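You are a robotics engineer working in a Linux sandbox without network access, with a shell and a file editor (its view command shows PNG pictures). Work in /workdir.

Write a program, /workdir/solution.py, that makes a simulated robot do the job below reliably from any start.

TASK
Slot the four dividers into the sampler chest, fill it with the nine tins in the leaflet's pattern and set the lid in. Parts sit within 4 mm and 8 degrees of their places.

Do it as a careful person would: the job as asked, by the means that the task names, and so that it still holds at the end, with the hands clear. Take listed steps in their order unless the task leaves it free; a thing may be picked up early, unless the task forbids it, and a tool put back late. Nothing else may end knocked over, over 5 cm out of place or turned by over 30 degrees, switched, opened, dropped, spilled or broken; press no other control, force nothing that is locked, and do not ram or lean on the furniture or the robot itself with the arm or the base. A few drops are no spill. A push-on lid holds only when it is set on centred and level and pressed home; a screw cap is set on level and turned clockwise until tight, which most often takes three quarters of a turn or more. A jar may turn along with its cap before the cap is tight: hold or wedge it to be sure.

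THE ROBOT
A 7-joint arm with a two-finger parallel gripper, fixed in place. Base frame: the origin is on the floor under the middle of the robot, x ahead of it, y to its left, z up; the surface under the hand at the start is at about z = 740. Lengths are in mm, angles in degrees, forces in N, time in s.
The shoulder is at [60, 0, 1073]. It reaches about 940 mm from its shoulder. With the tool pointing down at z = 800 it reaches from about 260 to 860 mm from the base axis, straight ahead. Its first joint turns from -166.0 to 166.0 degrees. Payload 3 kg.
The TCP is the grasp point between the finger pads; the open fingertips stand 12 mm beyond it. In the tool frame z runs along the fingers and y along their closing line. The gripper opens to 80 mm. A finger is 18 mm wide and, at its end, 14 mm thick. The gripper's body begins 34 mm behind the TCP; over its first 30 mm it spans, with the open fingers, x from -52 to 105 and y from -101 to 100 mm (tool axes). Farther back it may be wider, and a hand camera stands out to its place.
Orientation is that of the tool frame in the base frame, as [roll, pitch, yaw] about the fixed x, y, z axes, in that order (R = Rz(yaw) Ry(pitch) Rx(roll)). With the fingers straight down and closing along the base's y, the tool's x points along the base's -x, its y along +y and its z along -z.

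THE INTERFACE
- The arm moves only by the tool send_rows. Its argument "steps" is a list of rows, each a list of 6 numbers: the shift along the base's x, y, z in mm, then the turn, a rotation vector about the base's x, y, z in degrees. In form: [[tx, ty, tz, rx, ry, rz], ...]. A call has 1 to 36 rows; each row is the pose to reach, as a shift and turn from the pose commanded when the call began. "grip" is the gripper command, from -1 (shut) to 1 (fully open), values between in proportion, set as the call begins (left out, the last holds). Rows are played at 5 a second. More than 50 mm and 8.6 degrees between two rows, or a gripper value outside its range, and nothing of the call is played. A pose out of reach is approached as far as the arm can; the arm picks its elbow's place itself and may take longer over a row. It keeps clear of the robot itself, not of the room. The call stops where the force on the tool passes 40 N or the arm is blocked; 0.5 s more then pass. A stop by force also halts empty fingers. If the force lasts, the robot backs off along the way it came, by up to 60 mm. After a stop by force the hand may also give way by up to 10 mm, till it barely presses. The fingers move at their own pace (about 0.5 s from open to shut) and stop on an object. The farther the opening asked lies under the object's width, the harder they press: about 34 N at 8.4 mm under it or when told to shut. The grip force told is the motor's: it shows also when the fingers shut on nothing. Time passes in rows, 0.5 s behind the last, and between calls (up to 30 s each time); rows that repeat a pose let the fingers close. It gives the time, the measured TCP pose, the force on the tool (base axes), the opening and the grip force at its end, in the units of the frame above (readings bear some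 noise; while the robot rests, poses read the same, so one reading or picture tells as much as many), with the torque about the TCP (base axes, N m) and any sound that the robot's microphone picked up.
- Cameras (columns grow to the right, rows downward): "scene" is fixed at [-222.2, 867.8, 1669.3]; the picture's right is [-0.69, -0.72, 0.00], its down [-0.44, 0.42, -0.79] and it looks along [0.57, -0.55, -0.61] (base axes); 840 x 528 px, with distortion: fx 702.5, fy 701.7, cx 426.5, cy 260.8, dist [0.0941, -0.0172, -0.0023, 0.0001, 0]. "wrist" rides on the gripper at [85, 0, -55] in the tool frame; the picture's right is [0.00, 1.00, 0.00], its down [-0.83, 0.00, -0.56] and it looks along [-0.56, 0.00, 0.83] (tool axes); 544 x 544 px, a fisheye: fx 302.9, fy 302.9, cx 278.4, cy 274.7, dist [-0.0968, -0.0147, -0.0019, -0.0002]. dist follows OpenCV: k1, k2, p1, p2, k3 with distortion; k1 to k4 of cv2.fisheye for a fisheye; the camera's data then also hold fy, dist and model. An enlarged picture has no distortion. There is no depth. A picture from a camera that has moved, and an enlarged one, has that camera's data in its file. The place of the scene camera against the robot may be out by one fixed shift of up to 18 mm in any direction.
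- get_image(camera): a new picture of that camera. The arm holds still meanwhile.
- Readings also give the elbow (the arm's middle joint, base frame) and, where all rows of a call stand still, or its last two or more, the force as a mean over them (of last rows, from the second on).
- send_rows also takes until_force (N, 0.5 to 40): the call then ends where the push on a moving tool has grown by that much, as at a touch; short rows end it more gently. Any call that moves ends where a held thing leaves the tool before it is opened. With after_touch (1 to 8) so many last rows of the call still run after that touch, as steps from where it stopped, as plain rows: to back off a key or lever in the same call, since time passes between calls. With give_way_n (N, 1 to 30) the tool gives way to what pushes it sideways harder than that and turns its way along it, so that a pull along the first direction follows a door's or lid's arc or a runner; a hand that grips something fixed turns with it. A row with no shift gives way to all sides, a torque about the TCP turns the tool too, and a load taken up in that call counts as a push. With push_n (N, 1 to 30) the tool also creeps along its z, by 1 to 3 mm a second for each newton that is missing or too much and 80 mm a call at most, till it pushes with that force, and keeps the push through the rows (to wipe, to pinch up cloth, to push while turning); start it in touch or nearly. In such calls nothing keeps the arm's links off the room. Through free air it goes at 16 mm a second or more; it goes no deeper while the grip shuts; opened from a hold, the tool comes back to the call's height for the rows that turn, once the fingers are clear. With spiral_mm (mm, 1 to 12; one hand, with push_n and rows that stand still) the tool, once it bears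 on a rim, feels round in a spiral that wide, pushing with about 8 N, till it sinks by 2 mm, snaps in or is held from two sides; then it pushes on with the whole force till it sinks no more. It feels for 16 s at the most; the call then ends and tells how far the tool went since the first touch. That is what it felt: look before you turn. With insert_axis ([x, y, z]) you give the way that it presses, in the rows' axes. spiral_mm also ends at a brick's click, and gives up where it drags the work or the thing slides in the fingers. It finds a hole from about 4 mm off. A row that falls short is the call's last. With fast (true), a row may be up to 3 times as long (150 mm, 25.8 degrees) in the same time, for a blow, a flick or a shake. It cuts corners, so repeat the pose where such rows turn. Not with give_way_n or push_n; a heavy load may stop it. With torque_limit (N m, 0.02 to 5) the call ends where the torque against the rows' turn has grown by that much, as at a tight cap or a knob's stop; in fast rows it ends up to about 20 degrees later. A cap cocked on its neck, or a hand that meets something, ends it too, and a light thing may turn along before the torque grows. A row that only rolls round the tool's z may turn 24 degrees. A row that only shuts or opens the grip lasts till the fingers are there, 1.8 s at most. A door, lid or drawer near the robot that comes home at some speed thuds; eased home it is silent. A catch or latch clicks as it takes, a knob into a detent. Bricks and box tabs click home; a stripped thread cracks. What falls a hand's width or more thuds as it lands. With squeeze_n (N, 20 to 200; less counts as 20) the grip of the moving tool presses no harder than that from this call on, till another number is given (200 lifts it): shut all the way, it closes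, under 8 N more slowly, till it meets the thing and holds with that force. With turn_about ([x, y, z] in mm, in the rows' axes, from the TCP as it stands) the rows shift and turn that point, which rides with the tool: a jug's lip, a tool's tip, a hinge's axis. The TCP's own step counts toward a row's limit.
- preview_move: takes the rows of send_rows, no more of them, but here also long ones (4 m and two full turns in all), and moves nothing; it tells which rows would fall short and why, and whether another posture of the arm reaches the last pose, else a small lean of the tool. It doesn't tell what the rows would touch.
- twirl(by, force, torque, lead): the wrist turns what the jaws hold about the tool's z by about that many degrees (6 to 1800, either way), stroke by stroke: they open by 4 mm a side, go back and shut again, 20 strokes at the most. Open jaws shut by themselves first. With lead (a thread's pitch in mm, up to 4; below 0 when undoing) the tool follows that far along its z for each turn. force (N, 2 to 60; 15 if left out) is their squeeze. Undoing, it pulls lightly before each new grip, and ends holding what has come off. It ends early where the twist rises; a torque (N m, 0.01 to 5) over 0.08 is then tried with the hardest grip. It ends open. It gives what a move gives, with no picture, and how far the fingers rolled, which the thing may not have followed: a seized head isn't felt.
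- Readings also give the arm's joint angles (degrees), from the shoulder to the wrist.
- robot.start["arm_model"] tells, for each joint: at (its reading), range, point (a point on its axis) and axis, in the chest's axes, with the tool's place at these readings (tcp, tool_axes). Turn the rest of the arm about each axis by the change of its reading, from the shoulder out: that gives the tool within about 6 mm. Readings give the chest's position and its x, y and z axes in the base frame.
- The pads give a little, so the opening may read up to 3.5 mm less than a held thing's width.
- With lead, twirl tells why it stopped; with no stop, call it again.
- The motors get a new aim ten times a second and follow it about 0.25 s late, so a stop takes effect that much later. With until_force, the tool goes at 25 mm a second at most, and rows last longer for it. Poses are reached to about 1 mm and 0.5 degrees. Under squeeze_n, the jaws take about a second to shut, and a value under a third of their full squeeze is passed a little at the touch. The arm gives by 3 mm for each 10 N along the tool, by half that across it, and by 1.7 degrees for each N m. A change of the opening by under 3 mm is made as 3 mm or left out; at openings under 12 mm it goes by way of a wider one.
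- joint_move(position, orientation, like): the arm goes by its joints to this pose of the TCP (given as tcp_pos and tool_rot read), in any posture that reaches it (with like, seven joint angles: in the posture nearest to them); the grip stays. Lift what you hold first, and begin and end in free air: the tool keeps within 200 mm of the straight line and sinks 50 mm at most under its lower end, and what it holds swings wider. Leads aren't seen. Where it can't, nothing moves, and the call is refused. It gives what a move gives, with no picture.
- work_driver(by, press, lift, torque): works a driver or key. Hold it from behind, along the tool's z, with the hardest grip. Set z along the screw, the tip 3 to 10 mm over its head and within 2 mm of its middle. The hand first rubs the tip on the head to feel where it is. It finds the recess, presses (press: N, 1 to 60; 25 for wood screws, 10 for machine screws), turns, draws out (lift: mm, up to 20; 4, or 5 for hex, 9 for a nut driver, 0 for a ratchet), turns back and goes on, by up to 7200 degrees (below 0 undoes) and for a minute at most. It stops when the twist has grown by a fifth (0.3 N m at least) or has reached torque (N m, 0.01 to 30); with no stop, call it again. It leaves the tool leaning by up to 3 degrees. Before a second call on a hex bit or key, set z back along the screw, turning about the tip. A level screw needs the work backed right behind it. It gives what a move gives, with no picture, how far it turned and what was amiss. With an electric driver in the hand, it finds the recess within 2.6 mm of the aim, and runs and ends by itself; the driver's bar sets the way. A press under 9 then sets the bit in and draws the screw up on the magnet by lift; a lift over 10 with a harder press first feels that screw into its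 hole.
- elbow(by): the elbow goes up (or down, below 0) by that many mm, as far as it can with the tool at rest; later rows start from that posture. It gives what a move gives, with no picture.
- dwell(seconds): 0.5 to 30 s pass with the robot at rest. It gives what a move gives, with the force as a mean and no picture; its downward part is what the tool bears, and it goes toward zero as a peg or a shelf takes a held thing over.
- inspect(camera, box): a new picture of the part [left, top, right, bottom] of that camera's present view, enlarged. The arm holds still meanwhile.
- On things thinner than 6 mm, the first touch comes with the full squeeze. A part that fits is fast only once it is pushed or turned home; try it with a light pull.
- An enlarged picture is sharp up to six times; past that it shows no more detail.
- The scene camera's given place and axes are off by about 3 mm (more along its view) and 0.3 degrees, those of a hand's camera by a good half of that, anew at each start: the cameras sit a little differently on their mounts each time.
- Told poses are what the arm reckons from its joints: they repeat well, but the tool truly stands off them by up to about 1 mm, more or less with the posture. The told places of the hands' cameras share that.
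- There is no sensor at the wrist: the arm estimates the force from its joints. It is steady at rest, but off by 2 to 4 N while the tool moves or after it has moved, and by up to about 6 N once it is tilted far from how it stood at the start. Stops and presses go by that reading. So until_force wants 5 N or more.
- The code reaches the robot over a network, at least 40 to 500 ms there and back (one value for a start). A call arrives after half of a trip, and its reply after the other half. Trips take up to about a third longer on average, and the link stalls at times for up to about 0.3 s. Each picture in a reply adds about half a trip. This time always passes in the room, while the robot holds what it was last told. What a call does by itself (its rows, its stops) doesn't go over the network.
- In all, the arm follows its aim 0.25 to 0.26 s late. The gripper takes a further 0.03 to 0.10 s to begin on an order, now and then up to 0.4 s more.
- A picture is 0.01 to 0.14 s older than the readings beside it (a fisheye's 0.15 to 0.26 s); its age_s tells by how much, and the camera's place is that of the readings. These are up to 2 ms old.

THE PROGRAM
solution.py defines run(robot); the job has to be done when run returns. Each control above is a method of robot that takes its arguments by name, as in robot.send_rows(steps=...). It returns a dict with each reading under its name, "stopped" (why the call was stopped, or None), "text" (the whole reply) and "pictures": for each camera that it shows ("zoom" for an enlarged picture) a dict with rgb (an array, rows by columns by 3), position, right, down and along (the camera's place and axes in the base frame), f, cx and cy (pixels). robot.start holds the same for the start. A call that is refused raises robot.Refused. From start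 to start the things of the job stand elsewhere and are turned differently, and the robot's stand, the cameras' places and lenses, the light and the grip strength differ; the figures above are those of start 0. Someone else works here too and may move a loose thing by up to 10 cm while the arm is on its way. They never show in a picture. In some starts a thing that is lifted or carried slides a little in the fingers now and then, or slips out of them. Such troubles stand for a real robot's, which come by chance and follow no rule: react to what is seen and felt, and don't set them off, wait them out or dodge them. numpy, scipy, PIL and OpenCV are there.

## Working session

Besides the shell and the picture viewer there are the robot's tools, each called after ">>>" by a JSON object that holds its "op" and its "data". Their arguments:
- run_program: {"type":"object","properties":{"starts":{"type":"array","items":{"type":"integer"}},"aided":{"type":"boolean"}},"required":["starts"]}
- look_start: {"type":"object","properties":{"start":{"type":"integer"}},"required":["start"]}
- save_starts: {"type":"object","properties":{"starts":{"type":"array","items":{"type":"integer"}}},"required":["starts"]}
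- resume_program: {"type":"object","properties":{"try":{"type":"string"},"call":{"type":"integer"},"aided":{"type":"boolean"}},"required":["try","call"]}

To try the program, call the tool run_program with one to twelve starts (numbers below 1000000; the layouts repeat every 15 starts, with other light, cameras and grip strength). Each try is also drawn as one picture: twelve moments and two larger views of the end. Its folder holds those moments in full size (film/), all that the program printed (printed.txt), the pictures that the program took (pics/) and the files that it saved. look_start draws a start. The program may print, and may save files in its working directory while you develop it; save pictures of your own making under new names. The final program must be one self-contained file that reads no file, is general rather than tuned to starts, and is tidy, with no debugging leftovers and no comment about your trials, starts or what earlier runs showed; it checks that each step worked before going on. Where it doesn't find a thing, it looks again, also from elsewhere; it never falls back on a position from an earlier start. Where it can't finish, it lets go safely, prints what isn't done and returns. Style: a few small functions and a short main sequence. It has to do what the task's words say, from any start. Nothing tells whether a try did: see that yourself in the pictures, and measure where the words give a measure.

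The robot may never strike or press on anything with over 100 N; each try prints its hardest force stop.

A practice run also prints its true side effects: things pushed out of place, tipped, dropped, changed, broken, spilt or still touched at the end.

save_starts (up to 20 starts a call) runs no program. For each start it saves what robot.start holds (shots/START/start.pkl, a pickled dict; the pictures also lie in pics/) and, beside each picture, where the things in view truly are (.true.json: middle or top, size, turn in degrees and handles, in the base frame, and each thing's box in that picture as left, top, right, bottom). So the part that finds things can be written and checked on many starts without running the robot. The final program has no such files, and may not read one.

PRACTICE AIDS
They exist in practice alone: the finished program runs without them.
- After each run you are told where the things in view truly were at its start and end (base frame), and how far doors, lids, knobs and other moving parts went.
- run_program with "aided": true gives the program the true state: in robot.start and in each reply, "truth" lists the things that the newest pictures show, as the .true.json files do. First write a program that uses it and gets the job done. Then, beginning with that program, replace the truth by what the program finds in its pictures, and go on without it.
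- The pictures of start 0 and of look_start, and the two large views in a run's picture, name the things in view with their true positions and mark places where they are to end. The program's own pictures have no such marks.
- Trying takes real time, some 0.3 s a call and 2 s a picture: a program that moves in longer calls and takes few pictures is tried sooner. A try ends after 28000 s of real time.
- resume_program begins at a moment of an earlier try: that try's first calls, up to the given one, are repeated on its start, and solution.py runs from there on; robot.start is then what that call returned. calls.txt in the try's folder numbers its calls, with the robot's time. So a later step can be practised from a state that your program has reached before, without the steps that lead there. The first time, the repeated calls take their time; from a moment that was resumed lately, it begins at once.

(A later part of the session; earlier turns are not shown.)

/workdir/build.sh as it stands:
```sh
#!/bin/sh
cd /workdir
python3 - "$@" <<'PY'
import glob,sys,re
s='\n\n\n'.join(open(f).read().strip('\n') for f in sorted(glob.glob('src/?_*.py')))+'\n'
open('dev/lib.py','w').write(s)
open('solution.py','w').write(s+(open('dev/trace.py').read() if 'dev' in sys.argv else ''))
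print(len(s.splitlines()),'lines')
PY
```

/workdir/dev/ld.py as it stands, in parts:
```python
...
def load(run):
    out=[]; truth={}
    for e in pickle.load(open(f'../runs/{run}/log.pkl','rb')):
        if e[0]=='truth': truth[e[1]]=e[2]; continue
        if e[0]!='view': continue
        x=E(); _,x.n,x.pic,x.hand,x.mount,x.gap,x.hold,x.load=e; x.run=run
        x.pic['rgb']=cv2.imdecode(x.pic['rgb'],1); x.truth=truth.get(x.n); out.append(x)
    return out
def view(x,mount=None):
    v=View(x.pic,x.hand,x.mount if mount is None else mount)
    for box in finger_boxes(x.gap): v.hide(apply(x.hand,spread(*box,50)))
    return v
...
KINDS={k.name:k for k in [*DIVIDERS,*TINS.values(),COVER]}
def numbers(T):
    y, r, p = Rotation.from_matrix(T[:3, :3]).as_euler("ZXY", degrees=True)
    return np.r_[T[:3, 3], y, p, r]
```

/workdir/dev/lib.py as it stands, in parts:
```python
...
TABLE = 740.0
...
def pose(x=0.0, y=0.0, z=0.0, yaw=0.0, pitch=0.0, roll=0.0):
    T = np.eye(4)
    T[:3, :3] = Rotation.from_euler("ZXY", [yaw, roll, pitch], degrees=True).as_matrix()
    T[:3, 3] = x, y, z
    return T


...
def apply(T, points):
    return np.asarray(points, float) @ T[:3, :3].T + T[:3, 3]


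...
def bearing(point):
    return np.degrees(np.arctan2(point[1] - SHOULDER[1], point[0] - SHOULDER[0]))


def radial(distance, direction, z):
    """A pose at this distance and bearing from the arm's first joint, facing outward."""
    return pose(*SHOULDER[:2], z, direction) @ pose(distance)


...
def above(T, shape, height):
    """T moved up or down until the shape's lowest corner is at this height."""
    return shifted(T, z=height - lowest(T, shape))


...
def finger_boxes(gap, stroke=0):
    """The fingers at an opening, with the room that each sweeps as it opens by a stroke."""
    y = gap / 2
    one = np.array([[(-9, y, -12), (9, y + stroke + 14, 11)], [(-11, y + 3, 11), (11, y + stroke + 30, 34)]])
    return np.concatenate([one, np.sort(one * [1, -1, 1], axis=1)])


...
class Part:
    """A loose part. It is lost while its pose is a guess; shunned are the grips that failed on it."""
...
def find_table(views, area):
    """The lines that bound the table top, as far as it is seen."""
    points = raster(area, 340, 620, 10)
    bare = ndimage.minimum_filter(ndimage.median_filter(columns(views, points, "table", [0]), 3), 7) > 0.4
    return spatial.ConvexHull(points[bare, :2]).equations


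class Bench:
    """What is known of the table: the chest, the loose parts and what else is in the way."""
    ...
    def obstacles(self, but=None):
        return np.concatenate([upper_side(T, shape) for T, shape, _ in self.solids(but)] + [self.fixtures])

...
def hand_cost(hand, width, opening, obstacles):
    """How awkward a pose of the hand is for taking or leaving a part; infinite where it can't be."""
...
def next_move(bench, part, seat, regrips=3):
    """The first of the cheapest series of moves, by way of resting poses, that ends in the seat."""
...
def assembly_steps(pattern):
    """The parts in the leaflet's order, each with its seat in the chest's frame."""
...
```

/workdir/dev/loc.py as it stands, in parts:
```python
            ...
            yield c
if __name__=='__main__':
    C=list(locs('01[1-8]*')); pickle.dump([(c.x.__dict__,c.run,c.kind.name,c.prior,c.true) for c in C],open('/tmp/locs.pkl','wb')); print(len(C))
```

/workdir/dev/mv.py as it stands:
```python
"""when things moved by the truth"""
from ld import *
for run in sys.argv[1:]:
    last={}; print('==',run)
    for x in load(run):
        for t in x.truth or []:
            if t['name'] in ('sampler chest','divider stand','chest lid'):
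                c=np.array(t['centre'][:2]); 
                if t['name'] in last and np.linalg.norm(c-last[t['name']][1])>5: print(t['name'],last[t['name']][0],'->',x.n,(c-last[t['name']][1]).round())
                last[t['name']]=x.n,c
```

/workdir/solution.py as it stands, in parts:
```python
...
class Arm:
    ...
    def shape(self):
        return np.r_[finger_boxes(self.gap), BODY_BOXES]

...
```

View /tmp/a.png

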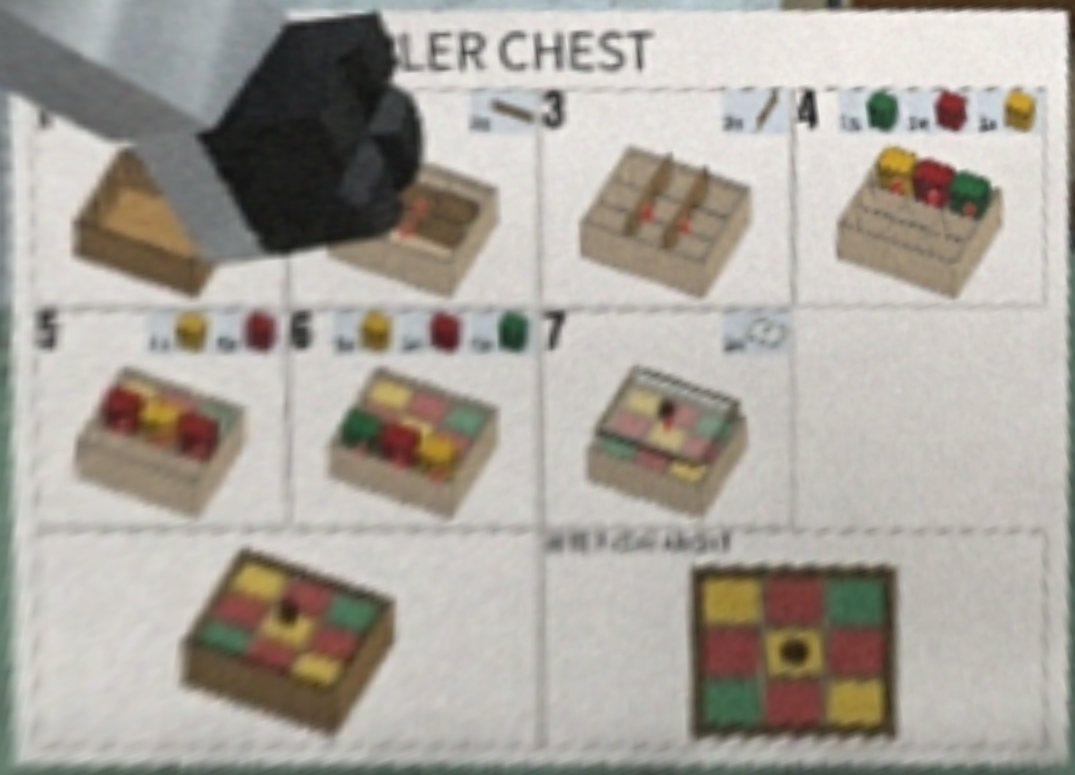

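```bash
cd /workdir; cp solution.py dev/keep_021.py; cat inj.sh; cat dev/inject.py 2>/dev/null | head -60; ./inj.sh "CHANCES=dict(divider=0.4,tin=0,lid=0); ROWS=(5,12); STEPS=(0,1,2,3); OFFSET=0"
```

```text
#!/bin/sh
# inj.sh "CHANCES=...; ROWS=...; STEPS=..."
cd /workdir; ./build.sh dev; cat dev/inject.py >> solution.py; echo "$1" >> solution.py; python3 -c "import ast;ast.parse(open('solution.py').read())"


# ======== injected drops (development only)
_RNG, _DROP, _DONE = [None], [None], set()
_play = Arm.play
def _play2(s, poses, **o):
    if s.load and _DROP[0] is not None and 'until_force' not in o:
        if _DROP[0] < len(poses):
            k, _DROP[0] = _DROP[0], None
            if k: _play(s, poses[:k], **o)
            _p('INJECT', _show(s.held()))
            part = s.load; s.load = None
            _play(s, poses[k:k + 2], grip=min((s.gap + 5) / 40 - 1, 1))
            _play(s, [s.aim], grip=-1)
            s.load = part
            return _play(s, poses[k + 2:k + 3] or [s.aim])
        _DROP[0] -= len(poses)
    return _play(s, poses, **o)
Arm.play = _play2
_pick = pick_up
def pick_up(arm, bench, part, move):
    _DROP[0] = None
    if id(part) not in _DONE and _RNG[0].random() < CHANCES[part.kind.name.split()[-1]]:
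        _DONE.add(id(part)); _DROP[0] = int(_RNG[0].integers(*ROWS))
    return _pick(arm, bench, part, move)
_steps = assembly_steps
def assembly_steps(p): return [s for k, s in enumerate(_steps(p)) if k in STEPS]
_run0 = run
def run(robot):
    _RNG[0] = np.random.default_rng(int(abs(robot.start["pictures"]["scene"]["position"][0]) * 10))
    _run0(robot)
OFFSET = 0
_lower, _track, _OFF = lower_into, track_chest, [None]
def lower_into(arm, bench, seat):
    a = _RNG[0].uniform(0, 6.28); _OFF[0] = pose(OFFSET * np.cos(a), OFFSET * np.sin(a))
    return _lower(arm, bench, seat)
def track_chest(arm, bench, yaw):
    _track(arm, bench, yaw)
    if _OFF[0] is not None and OFFSET:
        _p('INJECT offset', _OFF[0][:2, 3]); bench.chest = bench.chest @ _OFF[0]; _OFF[0] = None
1354 lines
```

>>> {"op": "run_program", "data": {"starts": [126,127,129,107,145,146,147,148], "aided": true}}

```text
start 126: the program ran to its end; ended at 614 s after 235 calls; force stops 0; side effects: none; picture: runs/022_start126/film.png
truly, at the start (base frame, mm): sampler chest middle [601.0, -383.0, 776.0], turned 123.0 degrees; long divider middle [738.0, -133.0, 774.0], turned -106.0 degrees; short divider middle [661.0, -110.0, 774.0], turned -106.0 degrees; long divider middle [776.0, -144.0, 774.0], turned -106.0 degrees; short divider middle [699.0, -121.0, 774.0], turned -106.0 degrees; sampler tin middle [474.0, -243.0, 769.0], turned -163.0 degrees; sampler tin middle [577.0, -181.0, 769.0], turned -117.0 degrees; sampler tin middle [402.0, -317.0, 769.0], turned -36.0 degrees; sampler tin middle [219.0, -546.0, 769.0], turned 96.0 degrees; sampler tin middle [605.0, -680.0, 769.0], turned 156.0 degrees; sampler tin middle [321.0, -470.0, 769.0], turned 16.0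 degrees; sampler tin middle [410.0, -426.0, 769.0], turned -135.0 degrees; sampler tin middle [299.0, -582.0, 769.0], turned -165.0 degrees; sampler tin middle [448.0, -643.0, 769.0], turned -42.0 degrees; chest lid middle [856.0, -280.0, 755.0], turned -44.0 degrees; divider stand middle [718.0, -127.0, 751.0], turned -106.0 degrees
truly, at the end (base frame, mm): sampler chest middle [601.0, -383.0, 776.0], turned 123.0 degrees; long divider middle [737.0, -132.0, 774.0], turned -106.0 degrees; short divider middle [660.0, -110.0, 774.0], turned -106.0 degrees; long divider middle [736.0, -268.0, 746.0], turned -149.0 degrees; short divider middle [699.0, -121.0, 774.0], turned -106.0 degrees; sampler tin middle [474.0, -243.0, 769.0], turned -163.0 degrees; sampler tin middle [577.0, -181.0, 769.0], turned -117.0 degrees; sampler tin middle [402.0, -317.0, 769.0], turned -36.0 degrees; sampler tin middle [219.0, -546.0, 769.0], turned 96.0 degrees; sampler tin middle [605.0, -680.0, 769.0], turned 156.0 degrees; sampler tin middle [321.0, -470.0, 769.0], turned 16.0 degrees; sampler tin middle [410.0, -426.0, 769.0], turned -135.0 degrees; sampler tin middle [299.0, -582.0, 769.0], turned -165.0 degrees; sampler tin middle [448.0, -643.0, 769.0], turned -42.0 degrees; chest lid middle [856.0, -280.0, 755.0], turned -44.0 degrees; divider stand middle [718.0, -127.0, 751.0], turned -106.0 degrees
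long divider: it left the fingers
long divider: no grip takes it from where it lies
long divider: no grip takes it from where it lies
long divider: no grip takes it from where it lies
long divider: no grip takes it from where it lies
long divider: no grip takes it from where it lies
long divider: no grip takes it from where it lies
long divider: no grip takes it from where it lies
long divider: no grip takes it from where it lies
long divider: no grip takes it from where it lies
long divider: no grip takes it from where it lies
long divider: no grip takes it from where it lies
long divider: no grip takes it from where it lies
long divider: no grip takes it from where it lies
Stopped: the long divider could not be put in. Not put in: long divider, long divider, short divider, short divider

start 127: the program ran to its end; ended at 516 s after 260 calls; force stops 0; side effects: none; picture: runs/022_start127/film.png
truly, at the start (base frame, mm): sampler chest middle [408.0, 465.0, 776.0], turned -42.0 degrees; long divider middle [200.0, 609.0, 774.0], turned -18.0 degrees; short divider middle [175.0, 533.0, 774.0], turned -18.0 degrees; long divider middle [212.0, 647.0, 774.0], turned -18.0 degrees; short divider middle [187.0, 571.0, 774.0], turned -18.0 degrees; sampler tin middle [551.0, 157.0, 769.0], turned -79.0 degrees; sampler tin middle [432.0, 273.0, 769.0], turned 93.0 degrees; sampler tin middle [652.0, 358.0, 769.0], turned 79.0 degrees; sampler tin middle [285.0, 390.0, 769.0], turned -90.0 degrees; sampler tin middle [607.0, 74.0, 769.0], turned 31.0 degrees; sampler tin middle [575.0, 415.0, 769.0], turned -57.0 degrees; sampler tin middle [637.0, 479.0, 769.0], turned -86.0 degrees; sampler tin middle [668.0, 217.0, 769.0], turned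 -57.0 degrees; sampler tin middle [537.0, 594.0, 769.0], turned 11.0 degrees; chest lid middle [366.0, 725.0, 755.0], turned -46.0 degrees; divider stand middle [194.0, 590.0, 751.0], turned -18.0 degrees
truly, at the end (base frame, mm): sampler chest middle [408.0, 466.0, 776.0], turned -42.0 degrees; long divider middle [393.0, 449.0, 771.0], turned -42.0 degrees; short divider middle [429.0, 448.0, 771.0], turned -132.0 degrees; long divider middle [424.0, 484.0, 771.0], turned 138.0 degrees; short divider middle [387.0, 485.0, 771.0], turned -132.0 degrees; sampler tin middle [551.0, 157.0, 769.0], turned -79.0 degrees; sampler tin middle [432.0, 273.0, 769.0], turned 93.0 degrees; sampler tin middle [652.0, 358.0, 769.0], turned 79.0 degrees; sampler tin middle [285.0, 390.0, 769.0], turned -90.0 degrees; sampler tin middle [607.0, 74.0, 769.0], turned 31.0 degrees; sampler tin middle [575.0, 415.0, 769.0], turned -57.0 degrees; sampler tin middle [637.0, 479.0, 769.0], turned -86.0 degrees; sampler tin middle [668.0, 217.0, 769.0], turned -57.0 degrees; sampler tin middle [537.0, 594.0, 769.0], turned 11.0 degrees; chest lid middle [366.0, 725.0, 755.0], turned -46.0 degrees; divider stand middle [195.0, 593.0, 751.0], turned -19.0 degrees
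long divider: it left the fingers
long divider: it is not to be found
long divider: it is not to be found
short divider: it left the fingers
The chest is assembled.

start 129: the program ran to its end; ended at 512 s after 195 calls; force stops 0; side effects: none; picture: runs/022_start129/film.png
truly, at the start (base frame, mm): sampler chest middle [322.0, 634.0, 776.0], turned 143.0 degrees; long divider middle [86.0, 568.0, 774.0], turned -47.0 degrees; short divider middle [28.0, 513.0, 774.0], turned -47.0 degrees; long divider middle [115.0, 596.0, 774.0], turned -47.0 degrees; short divider middle [57.0, 541.0, 774.0], turned -47.0 degrees; sampler tin middle [220.0, 513.0, 769.0], turned 30.0 degrees; sampler tin middle [444.0, 370.0, 769.0], turned -133.0 degrees; sampler tin middle [409.0, 482.0, 769.0], turned -103.0 degrees; sampler tin middle [598.0, 367.0, 769.0], turned 26.0 degrees; sampler tin middle [712.0, 283.0, 769.0], turned -129.0 degrees; sampler tin middle [526.0, 553.0, 769.0], turned -17.0 degrees; sampler tin middle [350.0, 378.0, 769.0], turned -57.0 degrees; sampler tin middle [599.0, 218.0, 769.0], turned 96.0 degrees; sampler tin middle [458.0, 199.0, 769.0], turned -112.0 degrees; chest lid middle [147.0, 839.0, 755.0], turned 37.0 degrees
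truly, at the end (base frame, mm): sampler chest middle [322.0, 635.0, 776.0], turned 143.0 degrees; long divider middle [308.0, 617.0, 771.0], turned -37.0 degrees; short divider middle [344.0, 619.0, 771.0], turned -127.0 degrees; long divider middle [335.0, 654.0, 771.0], turned -37.0 degrees; short divider middle [299.0, 653.0, 771.0], turned -127.0 degrees; sampler tin middle [220.0, 513.0, 769.0], turned 30.0 degrees; sampler tin middle [444.0, 370.0, 769.0], turned -133.0 degrees; sampler tin middle [409.0, 482.0, 769.0], turned -103.0 degrees; sampler tin middle [598.0, 367.0, 769.0], turned 26.0 degrees; sampler tin middle [712.0, 283.0, 769.0], turned -129.0 degrees; sampler tin middle [526.0, 553.0, 769.0], turned -17.0 degrees; sampler tin middle [350.0, 378.0, 769.0], turned -57.0 degrees; sampler tin middle [599.0, 218.0, 769.0], turned 96.0 degrees; sampler tin middle [458.0, 199.0, 769.0], turned -112.0 degrees; chest lid middle [147.0, 839.0, 755.0], turned 37.0 degrees; leaflet middle [584.0, 698.0, 873.0], turned -46.0 degrees
short divider: it left the fingers
short divider: it left the fingers
The chest is assembled.

start 107: the program ran to its end; ended at 821 s after 347 calls; force stops 0; side effects: none; picture: runs/022_start107/film.png
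truly, at the start (base frame, mm): sampler chest middle [408.0, 613.0, 776.0], turned -171.0 degrees; long divider middle [81.0, 659.0, 774.0], turned -43.0 degrees; short divider middle [26.0, 600.0, 774.0], turned -43.0 degrees; long divider middle [108.0, 688.0, 774.0], turned -43.0 degrees; short divider middle [54.0, 630.0, 774.0], turned -43.0 degrees; sampler tin middle [453.0, 274.0, 769.0], turned 6.0 degrees; sampler tin middle [266.0, 474.0, 769.0], turned -119.0 degrees; sampler tin middle [455.0, 413.0, 769.0], turned 172.0 degrees; sampler tin middle [672.0, 218.0, 769.0], turned 176.0 degrees; sampler tin middle [360.0, 256.0, 769.0], turned -116.0 degrees; sampler tin middle [550.0, 164.0, 769.0], turned -176.0 degrees; sampler tin middle [582.0, 317.0, 769.0], turned -61.0 degrees; sampler tin middle [566.0, 467.0, 769.0], turned -40.0 degrees; sampler tin middle [316.0, 356.0, 769.0], turned -139.0 degrees; chest lid middle [261.0, 826.0, 755.0], turned 132.0 degrees; divider stand middle [67.0, 644.0, 751.0], turned -43.0 degrees
truly, at the end (base frame, mm): sampler chest middle [357.0, 596.0, 776.0], turned -169.0 degrees; long divider middle [361.0, 573.0, 771.0], turned -169.0 degrees; short divider middle [385.0, 602.0, 771.0], turned -79.0 degrees; long divider middle [352.0, 619.0, 771.0], turned -169.0 degrees; short divider middle [329.0, 591.0, 771.0], turned -79.0 degrees; sampler tin middle [453.0, 274.0, 769.0], turned 6.0 degrees; sampler tin middle [266.0, 474.0, 769.0], turned -119.0 degrees; sampler tin middle [455.0, 413.0, 769.0], turned 172.0 degrees; sampler tin middle [672.0, 218.0, 769.0], turned 176.0 degrees; sampler tin middle [360.0, 256.0, 769.0], turned -116.0 degrees; sampler tin middle [550.0, 164.0, 769.0], turned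 -176.0 degrees; sampler tin middle [582.0, 317.0, 769.0], turned -61.0 degrees; sampler tin middle [566.0, 467.0, 769.0], turned -40.0 degrees; sampler tin middle [316.0, 356.0, 769.0], turned -139.0 degrees; chest lid middle [261.0, 826.0, 755.0], turned 132.0 degrees; leaflet middle [583.0, 801.0, 873.0], turned -46.0 degrees
long divider: it left the fingers
long divider: it left the fingers
long divider: it does not sit at its height
long divider: it is not to be found
short divider: it left the fingers
short divider: it left the fingers
The chest is assembled.

start 145: the program ran to its end; ended at 437 s after 175 calls; force stops 0; side effects: none; picture: runs/022_start145/film.png
truly, at the start (base frame, mm): sampler chest middle [459.0, 534.0, 776.0], turned -132.0 degrees; long divider middle [168.0, 657.0, 774.0], turned -15.0 degrees; short divider middle [148.0, 580.0, 774.0], turned -15.0 degrees; long divider middle [178.0, 696.0, 774.0], turned -15.0 degrees; short divider middle [158.0, 618.0, 774.0], turned -15.0 degrees; sampler tin middle [599.0, 620.0, 769.0], turned -154.0 degrees; sampler tin middle [716.0, 367.0, 769.0], turned -87.0 degrees; sampler tin middle [781.0, 264.0, 769.0], turned 2.0 degrees; sampler tin middle [498.0, 277.0, 769.0], turned 87.0 degrees; sampler tin middle [357.0, 373.0, 769.0], turned 117.0 degrees; sampler tin middle [577.0, 214.0, 769.0], turned 134.0 degrees; sampler tin middle [611.0, 486.0, 769.0], turned 113.0 degrees; sampler tin middle [676.0, 138.0, 769.0], turned 152.0 degrees; sampler tin middle [428.0, 343.0, 769.0], turned -136.0 degrees; chest lid middle [360.0, 759.0, 755.0], turned -165.0 degrees
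truly, at the end (base frame, mm): sampler chest middle [459.0, 535.0, 776.0], turned -132.0 degrees; long divider middle [476.0, 519.0, 771.0], turned -132.0 degrees; short divider middle [478.0, 556.0, 771.0], turned -42.0 degrees; long divider middle [441.0, 550.0, 771.0], turned -132.0 degrees; short divider middle [440.0, 514.0, 771.0], turned -42.0 degrees; sampler tin middle [599.0, 620.0, 769.0], turned -154.0 degrees; sampler tin middle [716.0, 367.0, 769.0], turned -87.0 degrees; sampler tin middle [781.0, 264.0, 769.0], turned 2.0 degrees; sampler tin middle [498.0, 277.0, 769.0], turned 87.0 degrees; sampler tin middle [357.0, 373.0, 769.0], turned 117.0 degrees; sampler tin middle [577.0, 214.0, 769.0], turned 134.0 degrees; sampler tin middle [611.0, 486.0, 769.0], turned 113.0 degrees; sampler tin middle [676.0, 138.0, 769.0], turned 152.0 degrees; sampler tin middle [428.0, 343.0, 769.0], turned -136.0 degrees; chest lid middle [360.0, 759.0, 755.0], turned -165.0 degrees; leaflet middle [692.0, 763.0, 873.0], turned -45.0 degrees
long divider: it left the fingers
long divider: it left the fingers
The chest is assembled.

start 146: the program ran to its end; ended at 159 s after 85 calls; force stops 0; side effects: none; picture: runs/022_start146/film.png
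truly, at the start (base frame, mm): sampler chest middle [372.0, 593.0, 776.0], turned -145.0 degrees; long divider middle [131.0, 713.0, 774.0], turned -44.0 degrees; short divider middle [76.0, 655.0, 774.0], turned -44.0 degrees; long divider middle [158.0, 742.0, 774.0], turned -44.0 degrees; short divider middle [103.0, 684.0, 774.0], turned -44.0 degrees; sampler tin middle [560.0, 611.0, 769.0], turned -45.0 degrees; sampler tin middle [335.0, 395.0, 769.0], turned -105.0 degrees; sampler tin middle [408.0, 312.0, 769.0], turned -5.0 degrees; sampler tin middle [692.0, 279.0, 769.0], turned 49.0 degrees; sampler tin middle [805.0, 274.0, 769.0], turned -143.0 degrees; sampler tin middle [460.0, 382.0, 769.0], turned 17.0 degrees; sampler tin middle [682.0, 422.0, 769.0], turned -29.0 degrees; sampler tin middle [511.0, 268.0, 769.0], turned 152.0 degrees; sampler tin middle [512.0, 510.0, 769.0], turned 180.0 degrees; chest lid middle [278.0, 794.0, 755.0], turned -51.0 degrees; divider stand middle [117.0, 698.0, 751.0], turned -44.0 degrees
truly, at the end (base frame, mm): sampler chest middle [373.0, 593.0, 776.0], turned -145.0 degrees; long divider middle [386.0, 574.0, 771.0], turned -145.0 degrees; short divider middle [397.0, 609.0, 771.0], turned -55.0 degrees; long divider middle [360.0, 612.0, 771.0], turned -145.0 degrees; short divider middle [350.0, 577.0, 771.0], turned -55.0 degrees; sampler tin middle [560.0, 611.0, 769.0], turned -45.0 degrees; sampler tin middle [335.0, 395.0, 769.0], turned -105.0 degrees; sampler tin middle [408.0, 312.0, 769.0], turned -5.0 degrees; sampler tin middle [692.0, 279.0, 769.0], turned 49.0 degrees; sampler tin middle [805.0, 274.0, 769.0], turned -143.0 degrees; sampler tin middle [460.0, 382.0, 769.0], turned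 17.0 degrees; sampler tin middle [682.0, 422.0, 769.0], turned -29.0 degrees; sampler tin middle [511.0, 268.0, 769.0], turned 152.0 degrees; sampler tin middle [512.0, 510.0, 769.0], turned 180.0 degrees; chest lid middle [278.0, 794.0, 755.0], turned -51.0 degrees; leaflet middle [530.0, 839.0, 873.0], turned -44.0 degrees
The chest is assembled.

start 147: the program ran to its end; ended at 350 s after 164 calls; force stops 0; side effects: none; picture: runs/022_start147/film.png
truly, at the start (base frame, mm): sampler chest middle [496.0, 516.0, 776.0], turned 122.0 degrees; long divider middle [208.0, 547.0, 774.0], turned -29.0 degrees; short divider middle [169.0, 477.0, 774.0], turned -29.0 degrees; long divider middle [227.0, 582.0, 774.0], turned -29.0 degrees; short divider middle [188.0, 512.0, 774.0], turned -29.0 degrees; sampler tin middle [675.0, 172.0, 769.0], turned 24.0 degrees; sampler tin middle [569.0, 252.0, 769.0], turned 30.0 degrees; sampler tin middle [754.0, 246.0, 769.0], turned 59.0 degrees; sampler tin middle [453.0, 291.0, 769.0], turned 3.0 degrees; sampler tin middle [578.0, 135.0, 769.0], turned -176.0 degrees; sampler tin middle [556.0, 354.0, 769.0], turned 62.0 degrees; sampler tin middle [772.0, 91.0, 769.0], turned -154.0 degrees; sampler tin middle [736.0, 358.0, 769.0], turned -81.0 degrees; sampler tin middle [315.0, 432.0, 769.0], turned -70.0 degrees; chest lid middle [331.0, 736.0, 755.0], turned -109.0 degrees; divider stand middle [198.0, 529.0, 751.0], turned -29.0 degrees
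truly, at the end (base frame, mm): sampler chest middle [498.0, 518.0, 776.0], turned 122.0 degrees; long divider middle [478.0, 505.0, 771.0], turned -58.0 degrees; short divider middle [512.0, 494.0, 771.0], turned -148.0 degrees; long divider middle [517.0, 530.0, 771.0], turned -58.0 degrees; short divider middle [483.0, 542.0, 771.0], turned -148.0 degrees; sampler tin middle [675.0, 172.0, 769.0], turned 24.0 degrees; sampler tin middle [569.0, 252.0, 769.0], turned 30.0 degrees; sampler tin middle [754.0, 246.0, 769.0], turned 59.0 degrees; sampler tin middle [453.0, 291.0, 769.0], turned 3.0 degrees; sampler tin middle [578.0, 135.0, 769.0], turned -176.0 degrees; sampler tin middle [556.0, 354.0, 769.0], turned 62.0 degrees; sampler tin middle [772.0, 91.0, 769.0], turned -154.0 degrees; sampler tin middle [736.0, 358.0, 769.0], turned -81.0 degrees; sampler tin middle [315.0, 432.0, 769.0], turned -70.0 degrees; chest lid middle [331.0, 736.0, 755.0], turned -109.0 degrees; leaflet middle [716.0, 677.0, 873.0], turned -45.0 degrees
long divider: it left the fingers
The chest is assembled.

start 148: the program ran to its end; ended at 655 s after 269 calls; force stops 0; side effects: none; picture: runs/022_start148/film.png
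truly, at the start (base frame, mm): sampler chest middle [220.0, 410.0, 776.0], turned -118.0 degrees; long divider middle [2.0, 655.0, 774.0], turned -45.0 degrees; short divider middle [-54.0, 599.0, 774.0], turned -45.0 degrees; long divider middle [31.0, 684.0, 774.0], turned -45.0 degrees; short divider middle [-26.0, 627.0, 774.0], turned -45.0 degrees; sampler tin middle [663.0, 294.0, 769.0], turned -33.0 degrees; sampler tin middle [24.0, 497.0, 769.0], turned 47.0 degrees; sampler tin middle [293.0, 573.0, 769.0], turned -108.0 degrees; sampler tin middle [460.0, 136.0, 769.0], turned 89.0 degrees; sampler tin middle [551.0, 431.0, 769.0], turned 140.0 degrees; sampler tin middle [369.0, 265.0, 769.0], turned -129.0 degrees; sampler tin middle [591.0, 214.0, 769.0], turned 178.0 degrees; sampler tin middle [432.0, 338.0, 769.0], turned 176.0 degrees; sampler tin middle [438.0, 476.0, 769.0], turned -64.0 degrees; chest lid middle [79.0, 806.0, 755.0], turned 133.0 degrees; leaflet middle [432.0, 752.0, 873.0], turned -49.0 degrees
truly, at the end (base frame, mm): sampler chest middle [221.0, 411.0, 776.0], turned -119.0 degrees; long divider middle [241.0, 400.0, 771.0], turned -119.0 degrees; short divider middle [-54.0, 600.0, 774.0], turned -46.0 degrees; long divider middle [201.0, 422.0, 771.0], turned -119.0 degrees; short divider middle [91.0, 512.0, 741.0], turned -38.0 degrees; sampler tin middle [663.0, 294.0, 769.0], turned -33.0 degrees; sampler tin middle [24.0, 497.0, 769.0], turned 48.0 degrees; sampler tin middle [293.0, 573.0, 769.0], turned -108.0 degrees; sampler tin middle [460.0, 136.0, 769.0], turned 89.0 degrees; sampler tin middle [551.0, 431.0, 769.0], turned 140.0 degrees; sampler tin middle [369.0, 265.0, 769.0], turned -129.0 degrees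; sampler tin middle [591.0, 214.0, 769.0], turned 178.0 degrees; sampler tin middle [432.0, 338.0, 769.0], turned 176.0 degrees; sampler tin middle [438.0, 476.0, 769.0], turned -64.0 degrees; chest lid middle [79.0, 806.0, 755.0], turned 133.0 degrees; divider stand middle [-11.0, 642.0, 751.0], turned -46.0 degrees
short divider: it left the fingers
short divider: no grip takes it from where it lies
short divider: no grip takes it from where it lies
short divider: no grip takes it from where it lies
short divider: no grip takes it from where it lies
short divider: no grip takes it from where it lies
short divider: no grip takes it from where it lies
short divider: no grip takes it from where it lies
short divider: no grip takes it from where it lies
short divider: no grip takes it from where it lies
short divider: no grip takes it from where it lies
short divider: no grip takes it from where it lies
short divider: no grip takes it from where it lies
short divider: no grip takes it from where it lies
Stopped: the short divider could not be put in. Not put in: short divider, short divider
```

```bash
cd /workdir; ./build.sh; grep -c -i 'inject\|_LOG' solution.py; cd dev; python3 ev.py 022_start126 022_start148 -n2; cp /tmp/a.png /tmp/b.png; python3 ev.py 022_start107; python3 mv.py 022_start107; python3 - <<'EOF'
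import cv2,numpy as np
a,b=cv2.imread('/tmp/a.png'),cv2.imread('/tmp/b.png'); w=max(a.shape[1],b.shape[1])
p=lambda x:np.pad(x,((0,0),(0,w-x.shape[1]),(0,0)))
cv2.imwrite('/tmp/a.png',cv2.resize(np.vstack([p(b),p(a)]),None,fx=.8,fy=.8,interpolation=cv2.INTER_AREA))
EOF
```

```text
1354 lines
0
===== 022_start126
#16 install long divider [ 0 23 5 -0 0 0 ]
#23 INJECT [ 742 -225 838 -142 -0 0 ]
#26 track_chest MISHAP it left the fingers | 
#26 lower_into MISHAP it left the fingers | 
#43 FOUND long divider s0.81 l1.87 c [ 736. -267.  746.] tilt 84 | err [-0.4  1.1  0.3] tilt 85
#59 FOUND long divider s0.83 l2.16 c [ 736. -267.  746.] tilt 84 | err [-0.4  1.2  0.4] tilt 85
===== 022_start148
#16 install long divider [ 0 23 5 -0 0 0 ]
#33 install long divider [ 0 -23 5 -0 0 0 ]
#50 install short divider [-28 0 5 90 0 0 ]
#57 INJECT [106 536 844 -37 -0 -0 ]
#60 track_chest MISHAP it left the fingers | 
#60 lower_into MISHAP it left the fingers | 
#77 FOUND short divider s0.98 l1.72 c [ 91. 512. 742.] tilt 90 | err [ 0.2 -0.3  0.5] tilt 90
#93 FOUND short divider s0.98 l1.99 c [ 91. 512. 742.] tilt 90 | err [ 0.3 -0.5  0.5] tilt 90
===== 022_start107
#16 install long divider [ 0 23 5 -0 0 0 ]
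#23 INJECT [182 686 838 -71 0 -0 ]
#26 track_chest MISHAP it left the fingers | 
#26 lower_into MISHAP it left the fingers | 
#43 FOUND long divider s0.75 l0.67 c [184. 685. 766.] tilt 0 | err [-0.4 -0.3  0. ] tilt 0
#60 install long divider [ 0 -23 5 -0 0 0 ]
#67 INJECT [138 664 836 -64 0 -0 ]
#70 track_chest MISHAP it left the fingers | 
#70 lower_into MISHAP it left the fingers | 
#87 FOUND long divider s0.98 l2.19 c [187. 697. 742.] tilt 90 | err [ 0.1 -0.1  0.5] tilt 90
#87 pick cost 58 w52 open 70 hold [ -56 -9 26 -180 0 -90 ] entry [158 745 750 120 0 0 ] to [-58 753 741 45 0 -90 ]
#113 FOUND long divider s0.99 l2.03 c [-77. 773. 742.] tilt 90 | err [ 0.4 -0.4  0.5] tilt 90
#113 pick cost 40 w52 open 70 hold [ 56 12 26 -38 0 -90 ] entry [-116 732 753 -135 38 0 ] to [325 535 826 -81 -90 -5 ]
#139 FOUND long divider s0.60 l0.38 c [322. 561. 826.] tilt 90 | err [-0.6 -0.8  0.3] tilt 90
#139 pick cost 19 w52 open 70 hold [-78 0 26 90 0 -90 ] entry [ 329 562 904 -171 -5 0] to [496 652 826 -81 90 5 ]
#165 FOUND long divider s0.59 l0.44 c [500. 627. 827.] tilt 90 | err [-0.3  0.2 -0.5] tilt 90
#165 pick cost 10 w3 open 36 hold [-56 0 46 180 30 0 ] entry [500 605 882 129 -60 -0 ] to [411 589 745 8 0 0 ]
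#182 press_home MISHAP it does not sit at its height | -> [359.7, 572.1, 863.7] [179.9, 0.1, 11.2] F [0.0, -0.4, -0.9] gap 0.0 J [ -49 56 -100] 
#231 find_again MISHAP it is not to be found | -> [353.9, 666.3, 1146.0] [-180.0, 0.1, 178.7] F [-0.5, 0.5, -1.2] gap 79.9 J [-8 89 71] 
#247 FOUND long divider s0.69 l0.14 c [366. 573. 804.] tilt 24 | err [-0.4 -0.2  0.8] tilt 24
#263 install short divider [-28 0 5 90 0 0 ]
#269 INJECT [ 53 628 818 -43 0 0 ]
#272 pick_up MISHAP it left the fingers | 
#289 FOUND short divider s0.84 l0.43 c [ 53. 630. 774.] tilt 0 | err [-0.2 -0.1  0. ] tilt 0
#295 pick_up MISHAP it left the fingers | 
#312 FOUND short divider s0.86 l0.49 c [ 53. 628. 774.] tilt 0 | err [-0.3 -0.6  0. ] tilt 3
#329 install short divider [28 0 5 90 0 0 ]
== 022_start107
sampler chest 165 -> 171 [-52. -18.]
```

View /tmp/a.png

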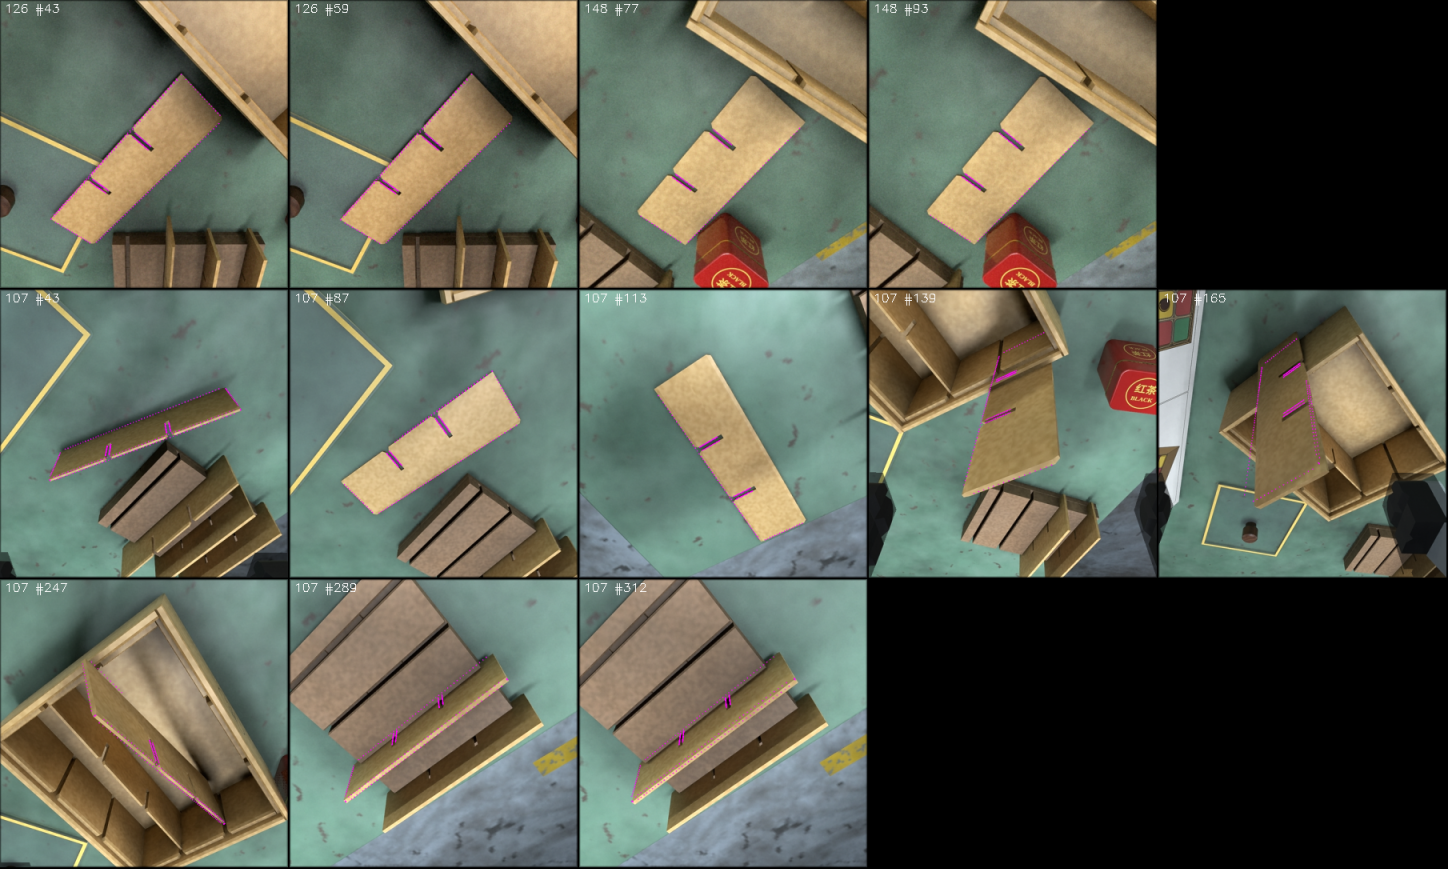

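```bash
cd /workdir; sed -n '/#165 /,/#183 /p' runs/022_start107/trace.txt | sed 's/  */ /g' | cut -c1-230 | grep -v 'best_of\|  fit'| grep -v '^ fit' | head -40; cat dev/dr2.py
```

```text
 #165 inspect [169, 185, 373, 420]
 -> long divider[495.48 652.88 826.5 -80.65 90. 0.01]
pick_up long divider[495.48 652.88 826.5 -80.65 90. 0.01] MOVE cost 10.1 w3 open 36 hold [-56.4 0. 46.89 180. 30. 0. ] entry [500.69 605.52 882.9 129.35 -60. -0. ] to [411.4 589.45 745. 8.97 0. 0. ]
 #166 t428.2 23rows {'grip': np.float64(-0.09999999999999998)} -> [501.0, 605.2, 997.3] [-179.8, 59.9, -50.4] F [0.8, -1.1, -3.1] gap 36.4 J [ -3 53 -85] 
 #167 t433.6 23rows {'until_force': 10} -> [500.3, 605.5, 883.1] [-179.8, 59.9, -50.5] F [1.4, 0.6, -1.0] gap 36.4 J [ -5 48 -92] 
 #168 t434.8 1rows {'grip': -1.0} -> [502.3, 605.1, 886.9] [-179.2, 59.8, -50.2] F [2.7, -0.3, 4.5] gap 2.7 J [ -5 48 -92] 
 #169 t437.0 7rows {} -> [500.6, 605.2, 975.0] [-179.8, 59.8, -50.5] F [0.9, 0.5, -4.1] gap 2.7 J [ -3 52 -87] 
lower_into [ -0. -23.25 5. 0. 0. 0. ]
track_chest -170.77
 #170 t440.4 13rows {} -> [364.5, 581.6, 911.7] [-179.9, 0.2, 9.0] F [0.1, -0.1, 1.3] gap 2.7 J [ -45 60 -100] 
 #171 get_image 
 match = [355.81 595.06 740. 10.97 0. 0. ] 0.69
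 #172 t442.3 3rows {} -> [318.5, 572.2, 923.0] [-179.9, 0.2, 9.0] F [0.2, 0.6, 0.1] gap 2.7 J [-43 58 -96] 
 #173 get_image 
 #174 t444.7 6rows {} -> [300.6, 562.1, 880.2] [-179.6, -30.0, 11.1] F [1.1, 1.1, 0.4] gap 2.7 J [-77 49 -65] 
 #175 t445.7 1rows {} -> [300.5, 561.9, 870.0] [-179.6, -29.9, 11.0] F [0.5, 2.0, 1.0] gap 2.7 J [-78 49 -64] 
 #176 t450.5 20rows {'until_force': 10} -> [301.3, 561.9, 813.7] [-179.6, -30.3, 11.0] F [0.3, 0.4, 4.3] gap 2.7 J [-86 48 -58] 
 #177 t451.5 1rows {'grip': -0.6575} -> [300.1, 561.7, 812.5] [-179.6, -30.3, 11.0] F [0.5, 0.1, 1.6] gap 13.6 J [-86 48 -58] 
 #178 t452.7 2rows {} -> [300.1, 561.8, 837.8] [-179.5, -30.3, 11.0] F [0.0, 0.8, 0.5] gap 13.6 J [-83 48 -61] 
 #179 t453.7 1rows {} -> [300.2, 561.5, 847.1] [-179.6, -30.3, 11.0] F [-0.1, 1.1, 0.3] gap 13.6 J [-81 48 -62] 
press_home long divider [ 0. -23.25 5. -0. 0. 0. ]
 #180 t455.7 6rows {'grip': -1} -> [360.4, 572.3, 863.8] [179.9, 0.2, 11.2] F [-0.7, 0.6, -0.3] gap 0.0 J [ -49 56 -100] 
 #181 t458.4 21rows {'until_force': 10} -> [360.3, 573.6, 845.3] [179.9, 0.1, 11.2] F [-0.4, 0.6, 1.4] gap 0.0 J [-51 55 -99] stopped in row 10: TOUCH 
 #182 t459.6 2rows {} -> [359.7, 572.1, 863.7] [179.9, 0.1, 11.2] F [0.0, -0.4, -0.9] gap 0.0 J [ -49 56 -100] 
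 press_home MISHAP it does not sit at its height
find_again long divider[360.03 572.21 745. 10.93 0. 0. ] [360.03 572.21 745. 10.93 0. 0. ] [ 82.62 656.85 748. -43.11 0. 0. ] [360.03 572.21 745. 10.93 0. 0. ]
 #183 t461.6 6rows {} -> [360.3, 572.0, 941.3] [-180.0, 0.1, 11.2] F [0.6, -0.5, -0.8] gap 0.0 J [ -43 62 -103] 
from cases import *
import warnings; warnings.filterwarnings('ignore')
def N(T): return re.sub(' +',' ',str(numbers(T).round().astype(int)))
import re
for i,(run,m,name,T,blob,edges) in enumerate(pickle.load(open('/tmp/flat.pkl','rb'))):
    if i%2!=int(sys.argv[1]) or (sys.argv[2:] and str(i) not in sys.argv[2:]): continue
    kind=KINDS[name]; b=Bench.__new__(Bench); b.edges=edges
    b.chest,b.rack,placed,parts,b.fixtures,b.bare=pickle.loads(blob); sp=raster(pose(),1000,1000,10); b.bare=sp[b.on_table(sp,50,(420,790))]+[0,0,TABLE]; b.placed=[(KINDS[n],s) for n,s in placed]; b.parts=[Part(KINDS[n],P) for n,P in parts]
    p=Part(kind,T); b.parts.append(p); seat=[s for kk,s in assembly_steps(['red']*9)][len(placed)]
    t0=time.time(); mv=next_move(b,p,seat); s=f'{i:2d} {run[9:]} #{m} z{apply(T,kind.middle)[2]:.0f} tilt {np.degrees(np.arccos(abs(T[2,1]))):.0f} {time.time()-t0:.0f}s cost {mv.cost:.1f} '
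    if mv.hold: s+=f'w{mv.hold.width:.0f} o{mv.opening:.0f} hold {N(mv.hold.spot@mv.hold.hand)}'
    elif mv.entry is not None: s+=f'DRAG {N(mv.entry)} by {(apply(mv.target,kind.middle)-apply(T,kind.middle)).round()}'
    print(s,flush=True)
```

```bash
cd /workdir/dev; cat cases.py | head -30; ls /tmp/flat.pkl; grep -l flat.pkl *.py; cat > dr3.py <<'EOF'
from ld import *
import lib,warnings,re; warnings.filterwarnings('ignore')
def N(T): return re.sub(' +',' ',str(numbers(T).round().astype(int)))
def case(run,k=0):
    log=pickle.load(open(f'../runs/{run}/log.pkl','rb')); lost=[e for e in log if e[0]=='lost'][k]; _,m,name,T=[e for e in log if e[0]=='found'][k]
    L=load(run); sc=__import__('json').load(open(f'../runs/{run}/pics/000_scene.json'))
    reach=(TABLE+30-sc['position'][2])/sc['along'][2]; area=radial(640,bearing(np.add(sc['position'],np.multiply(sc['along'],reach))),TABLE)
    b=Bench.__new__(Bench); b.edges=find_table([view(x) for x in L[:4]],area)
    b.chest,b.rack,placed,parts,b.fixtures,b.bare=pickle.loads(lost[-1]); b.placed=[(KINDS[n],s) for n,s in placed]; b.parts=[Part(KINDS[n],P) for n,P in parts]
    p=Part(KINDS[name],T); b.parts.append(p); return b,p,[s for kk,s in assembly_steps(['red']*9)][len(placed)]
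if __name__=='__main__':
    b,p,seat=case(sys.argv[1]); kind=p.kind; ob=b.obstacles(but=p); middle=apply(p.pose,kind.middle)
    for dx in (-50,-25,0,25,50):
        spot=apply(p.pose,kind.middle+[dx,0,0]); out=[]
        for roll in (0,10,18):
            c=[(hand_cost(above(pose(*spot,yaw,lean,roll*s),finger_boxes(0),spot[2]+1.5),0,0,ob),yaw,lean,roll*s) for yaw in range(0,360,15) for lean in (0,20,-20,35,-35) for s in (1,-1)]
            out.append((roll,sum(x[0]<np.inf for x in c),np.round(min(c),1)))
        print(dx,*out)
    t0=time.time(); mv=next_move(b,p,seat); print(f'{time.time()-t0:.0f}s',mv.cost,mv.entry is not None and N(mv.entry),mv.entry is not None and (apply(mv.target,kind.middle)-middle).round())
EOF
python3 dr3.py 022_start126 > /tmp/1 & python3 dr3.py 022_start148; wait; cat /tmp/1
```

```text
from ld import *
import os
def tname(n): return 'sampler tin' if 'tin' in n else 'chest lid' if n=='lid' else n
SEATS=[pose(0,23.25,5),pose(0,-23.25,5),pose(-28.25,0,5,90),pose(28.25,0,5,90)]
def cases(pattern,limit=99):
    for d in sorted(glob.glob(f'../runs/{pattern}')):
        run=os.path.basename(d); log=pickle.load(open(d+'/log.pkl','rb')); L=None; count=0
        for e in log:
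            c=E(); b=Bench.__new__(Bench)
            if e[0]=='drop':
                _,c.n,c.name,c.last,parts,b.chest,b.rack,placed,b.fixtures=e; placed=list(zip(placed,SEATS)); c.expected=[]; b.bare=None
            elif e[0]=='lost':
                _,c.n,c.name,c.last,_,ex,blob=e; b.chest,b.rack,placed,parts,b.fixtures,b.bare=pickle.loads(blob); c.expected=ex[0] if ex else []
            else: continue
            count+=1
            if count>limit: break
            L=L or load(run); b.edges=find_table([view(x) for x in L[:4]],radial(640,bearing(L[1].hand[:3,3])+11,TABLE))
            b.placed=[(KINDS[n],s) for n,s in placed]; b.parts=[Part(KINDS[n],T) for n,T in parts]
            c.kind=KINDS[c.name]; c.part=Part(c.kind,c.last,True); b.parts.append(c.part); c.bench=b; c.run=run
            xs=[x for x in L if x.n>c.n][:4]
            if len(xs)<4: continue
            c.xs=xs; c.views=[view(x) for x in xs]; c.truth=[t for x in xs for t in x.truth or []]
            known=[apply(T,sh[0].mean(0)) for T,sh,col in b.solids(c.part)]
            ts=[t for t in c.truth if t['name']==tname(c.name)]
            c.true=max(ts,key=lambda t:min(min(np.linalg.norm(k-t['centre']) for k in known),30)-np.linalg.norm(c.last[:2,3]-t['centre'][:2])/1000) if ts else None
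            yield c
/tmp/flat.pkl
dr.py
dr2.py
dr3.py
dr4.py
-50 (0, 0, array([ inf,   0., -35.,   0.])) (10, np.int64(2), array([ 2.2, 75. , 20. , 10. ])) (18, np.int64(1), array([  4.4, 240. , -20. , -18. ]))
-25 (0, 0, array([ inf,   0., -35.,   0.])) (10, np.int64(3), array([  2.1, 195. , -20. ,  10. ])) (18, 0, array([ inf,   0., -35., -18.]))
0 (0, 0, array([ inf,   0., -35.,   0.])) (10, 0, array([ inf,   0., -35., -10.])) (18, 0, array([ inf,   0., -35., -18.]))
25 (0, 0, array([ inf,   0., -35.,   0.])) (10, 0, array([ inf,   0., -35., -10.])) (18, 0, array([ inf,   0., -35., -18.]))
50 (0, 0, array([ inf,   0., -35.,   0.])) (10, 0, array([ inf,   0., -35., -10.])) (18, 0, array([ inf,   0., -35., -18.]))
16s inf False False
-50 (0, np.int64(12), array([  1.4, 150. ,   0. ,   0. ])) (10, np.int64(20), array([  1.3, 285. ,  20. ,  10. ])) (18, np.int64(13), array([  1.8,   0. , -20. ,  18. ]))
-25 (0, np.int64(10), array([  2.,  90., -20.,   0.])) (10, np.int64(19), array([  1.4, 240. ,  20. , -10. ])) (18, np.int64(5), array([ 1.3,  0. ,  0. , 18. ]))
0 (0, 0, array([ inf,   0., -35.,   0.])) (10, np.int64(1), array([  4.2, 240. ,   0. , -10. ])) (18, 0, array([ inf,   0., -35., -18.]))
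25 (0, 0, array([ inf,   0., -35.,   0.])) (10, 0, array([ inf,   0., -35., -10.])) (18, np.int64(3), array([  2.1, 105. ,   0. ,  18. ]))
50 (0, 0, array([ inf,   0., -35.,   0.])) (10, np.int64(1), array([ 2.3, 60. , 20. , 10. ])) (18, 0, array([ inf,   0., -35., -18.]))
17s inf False False
```

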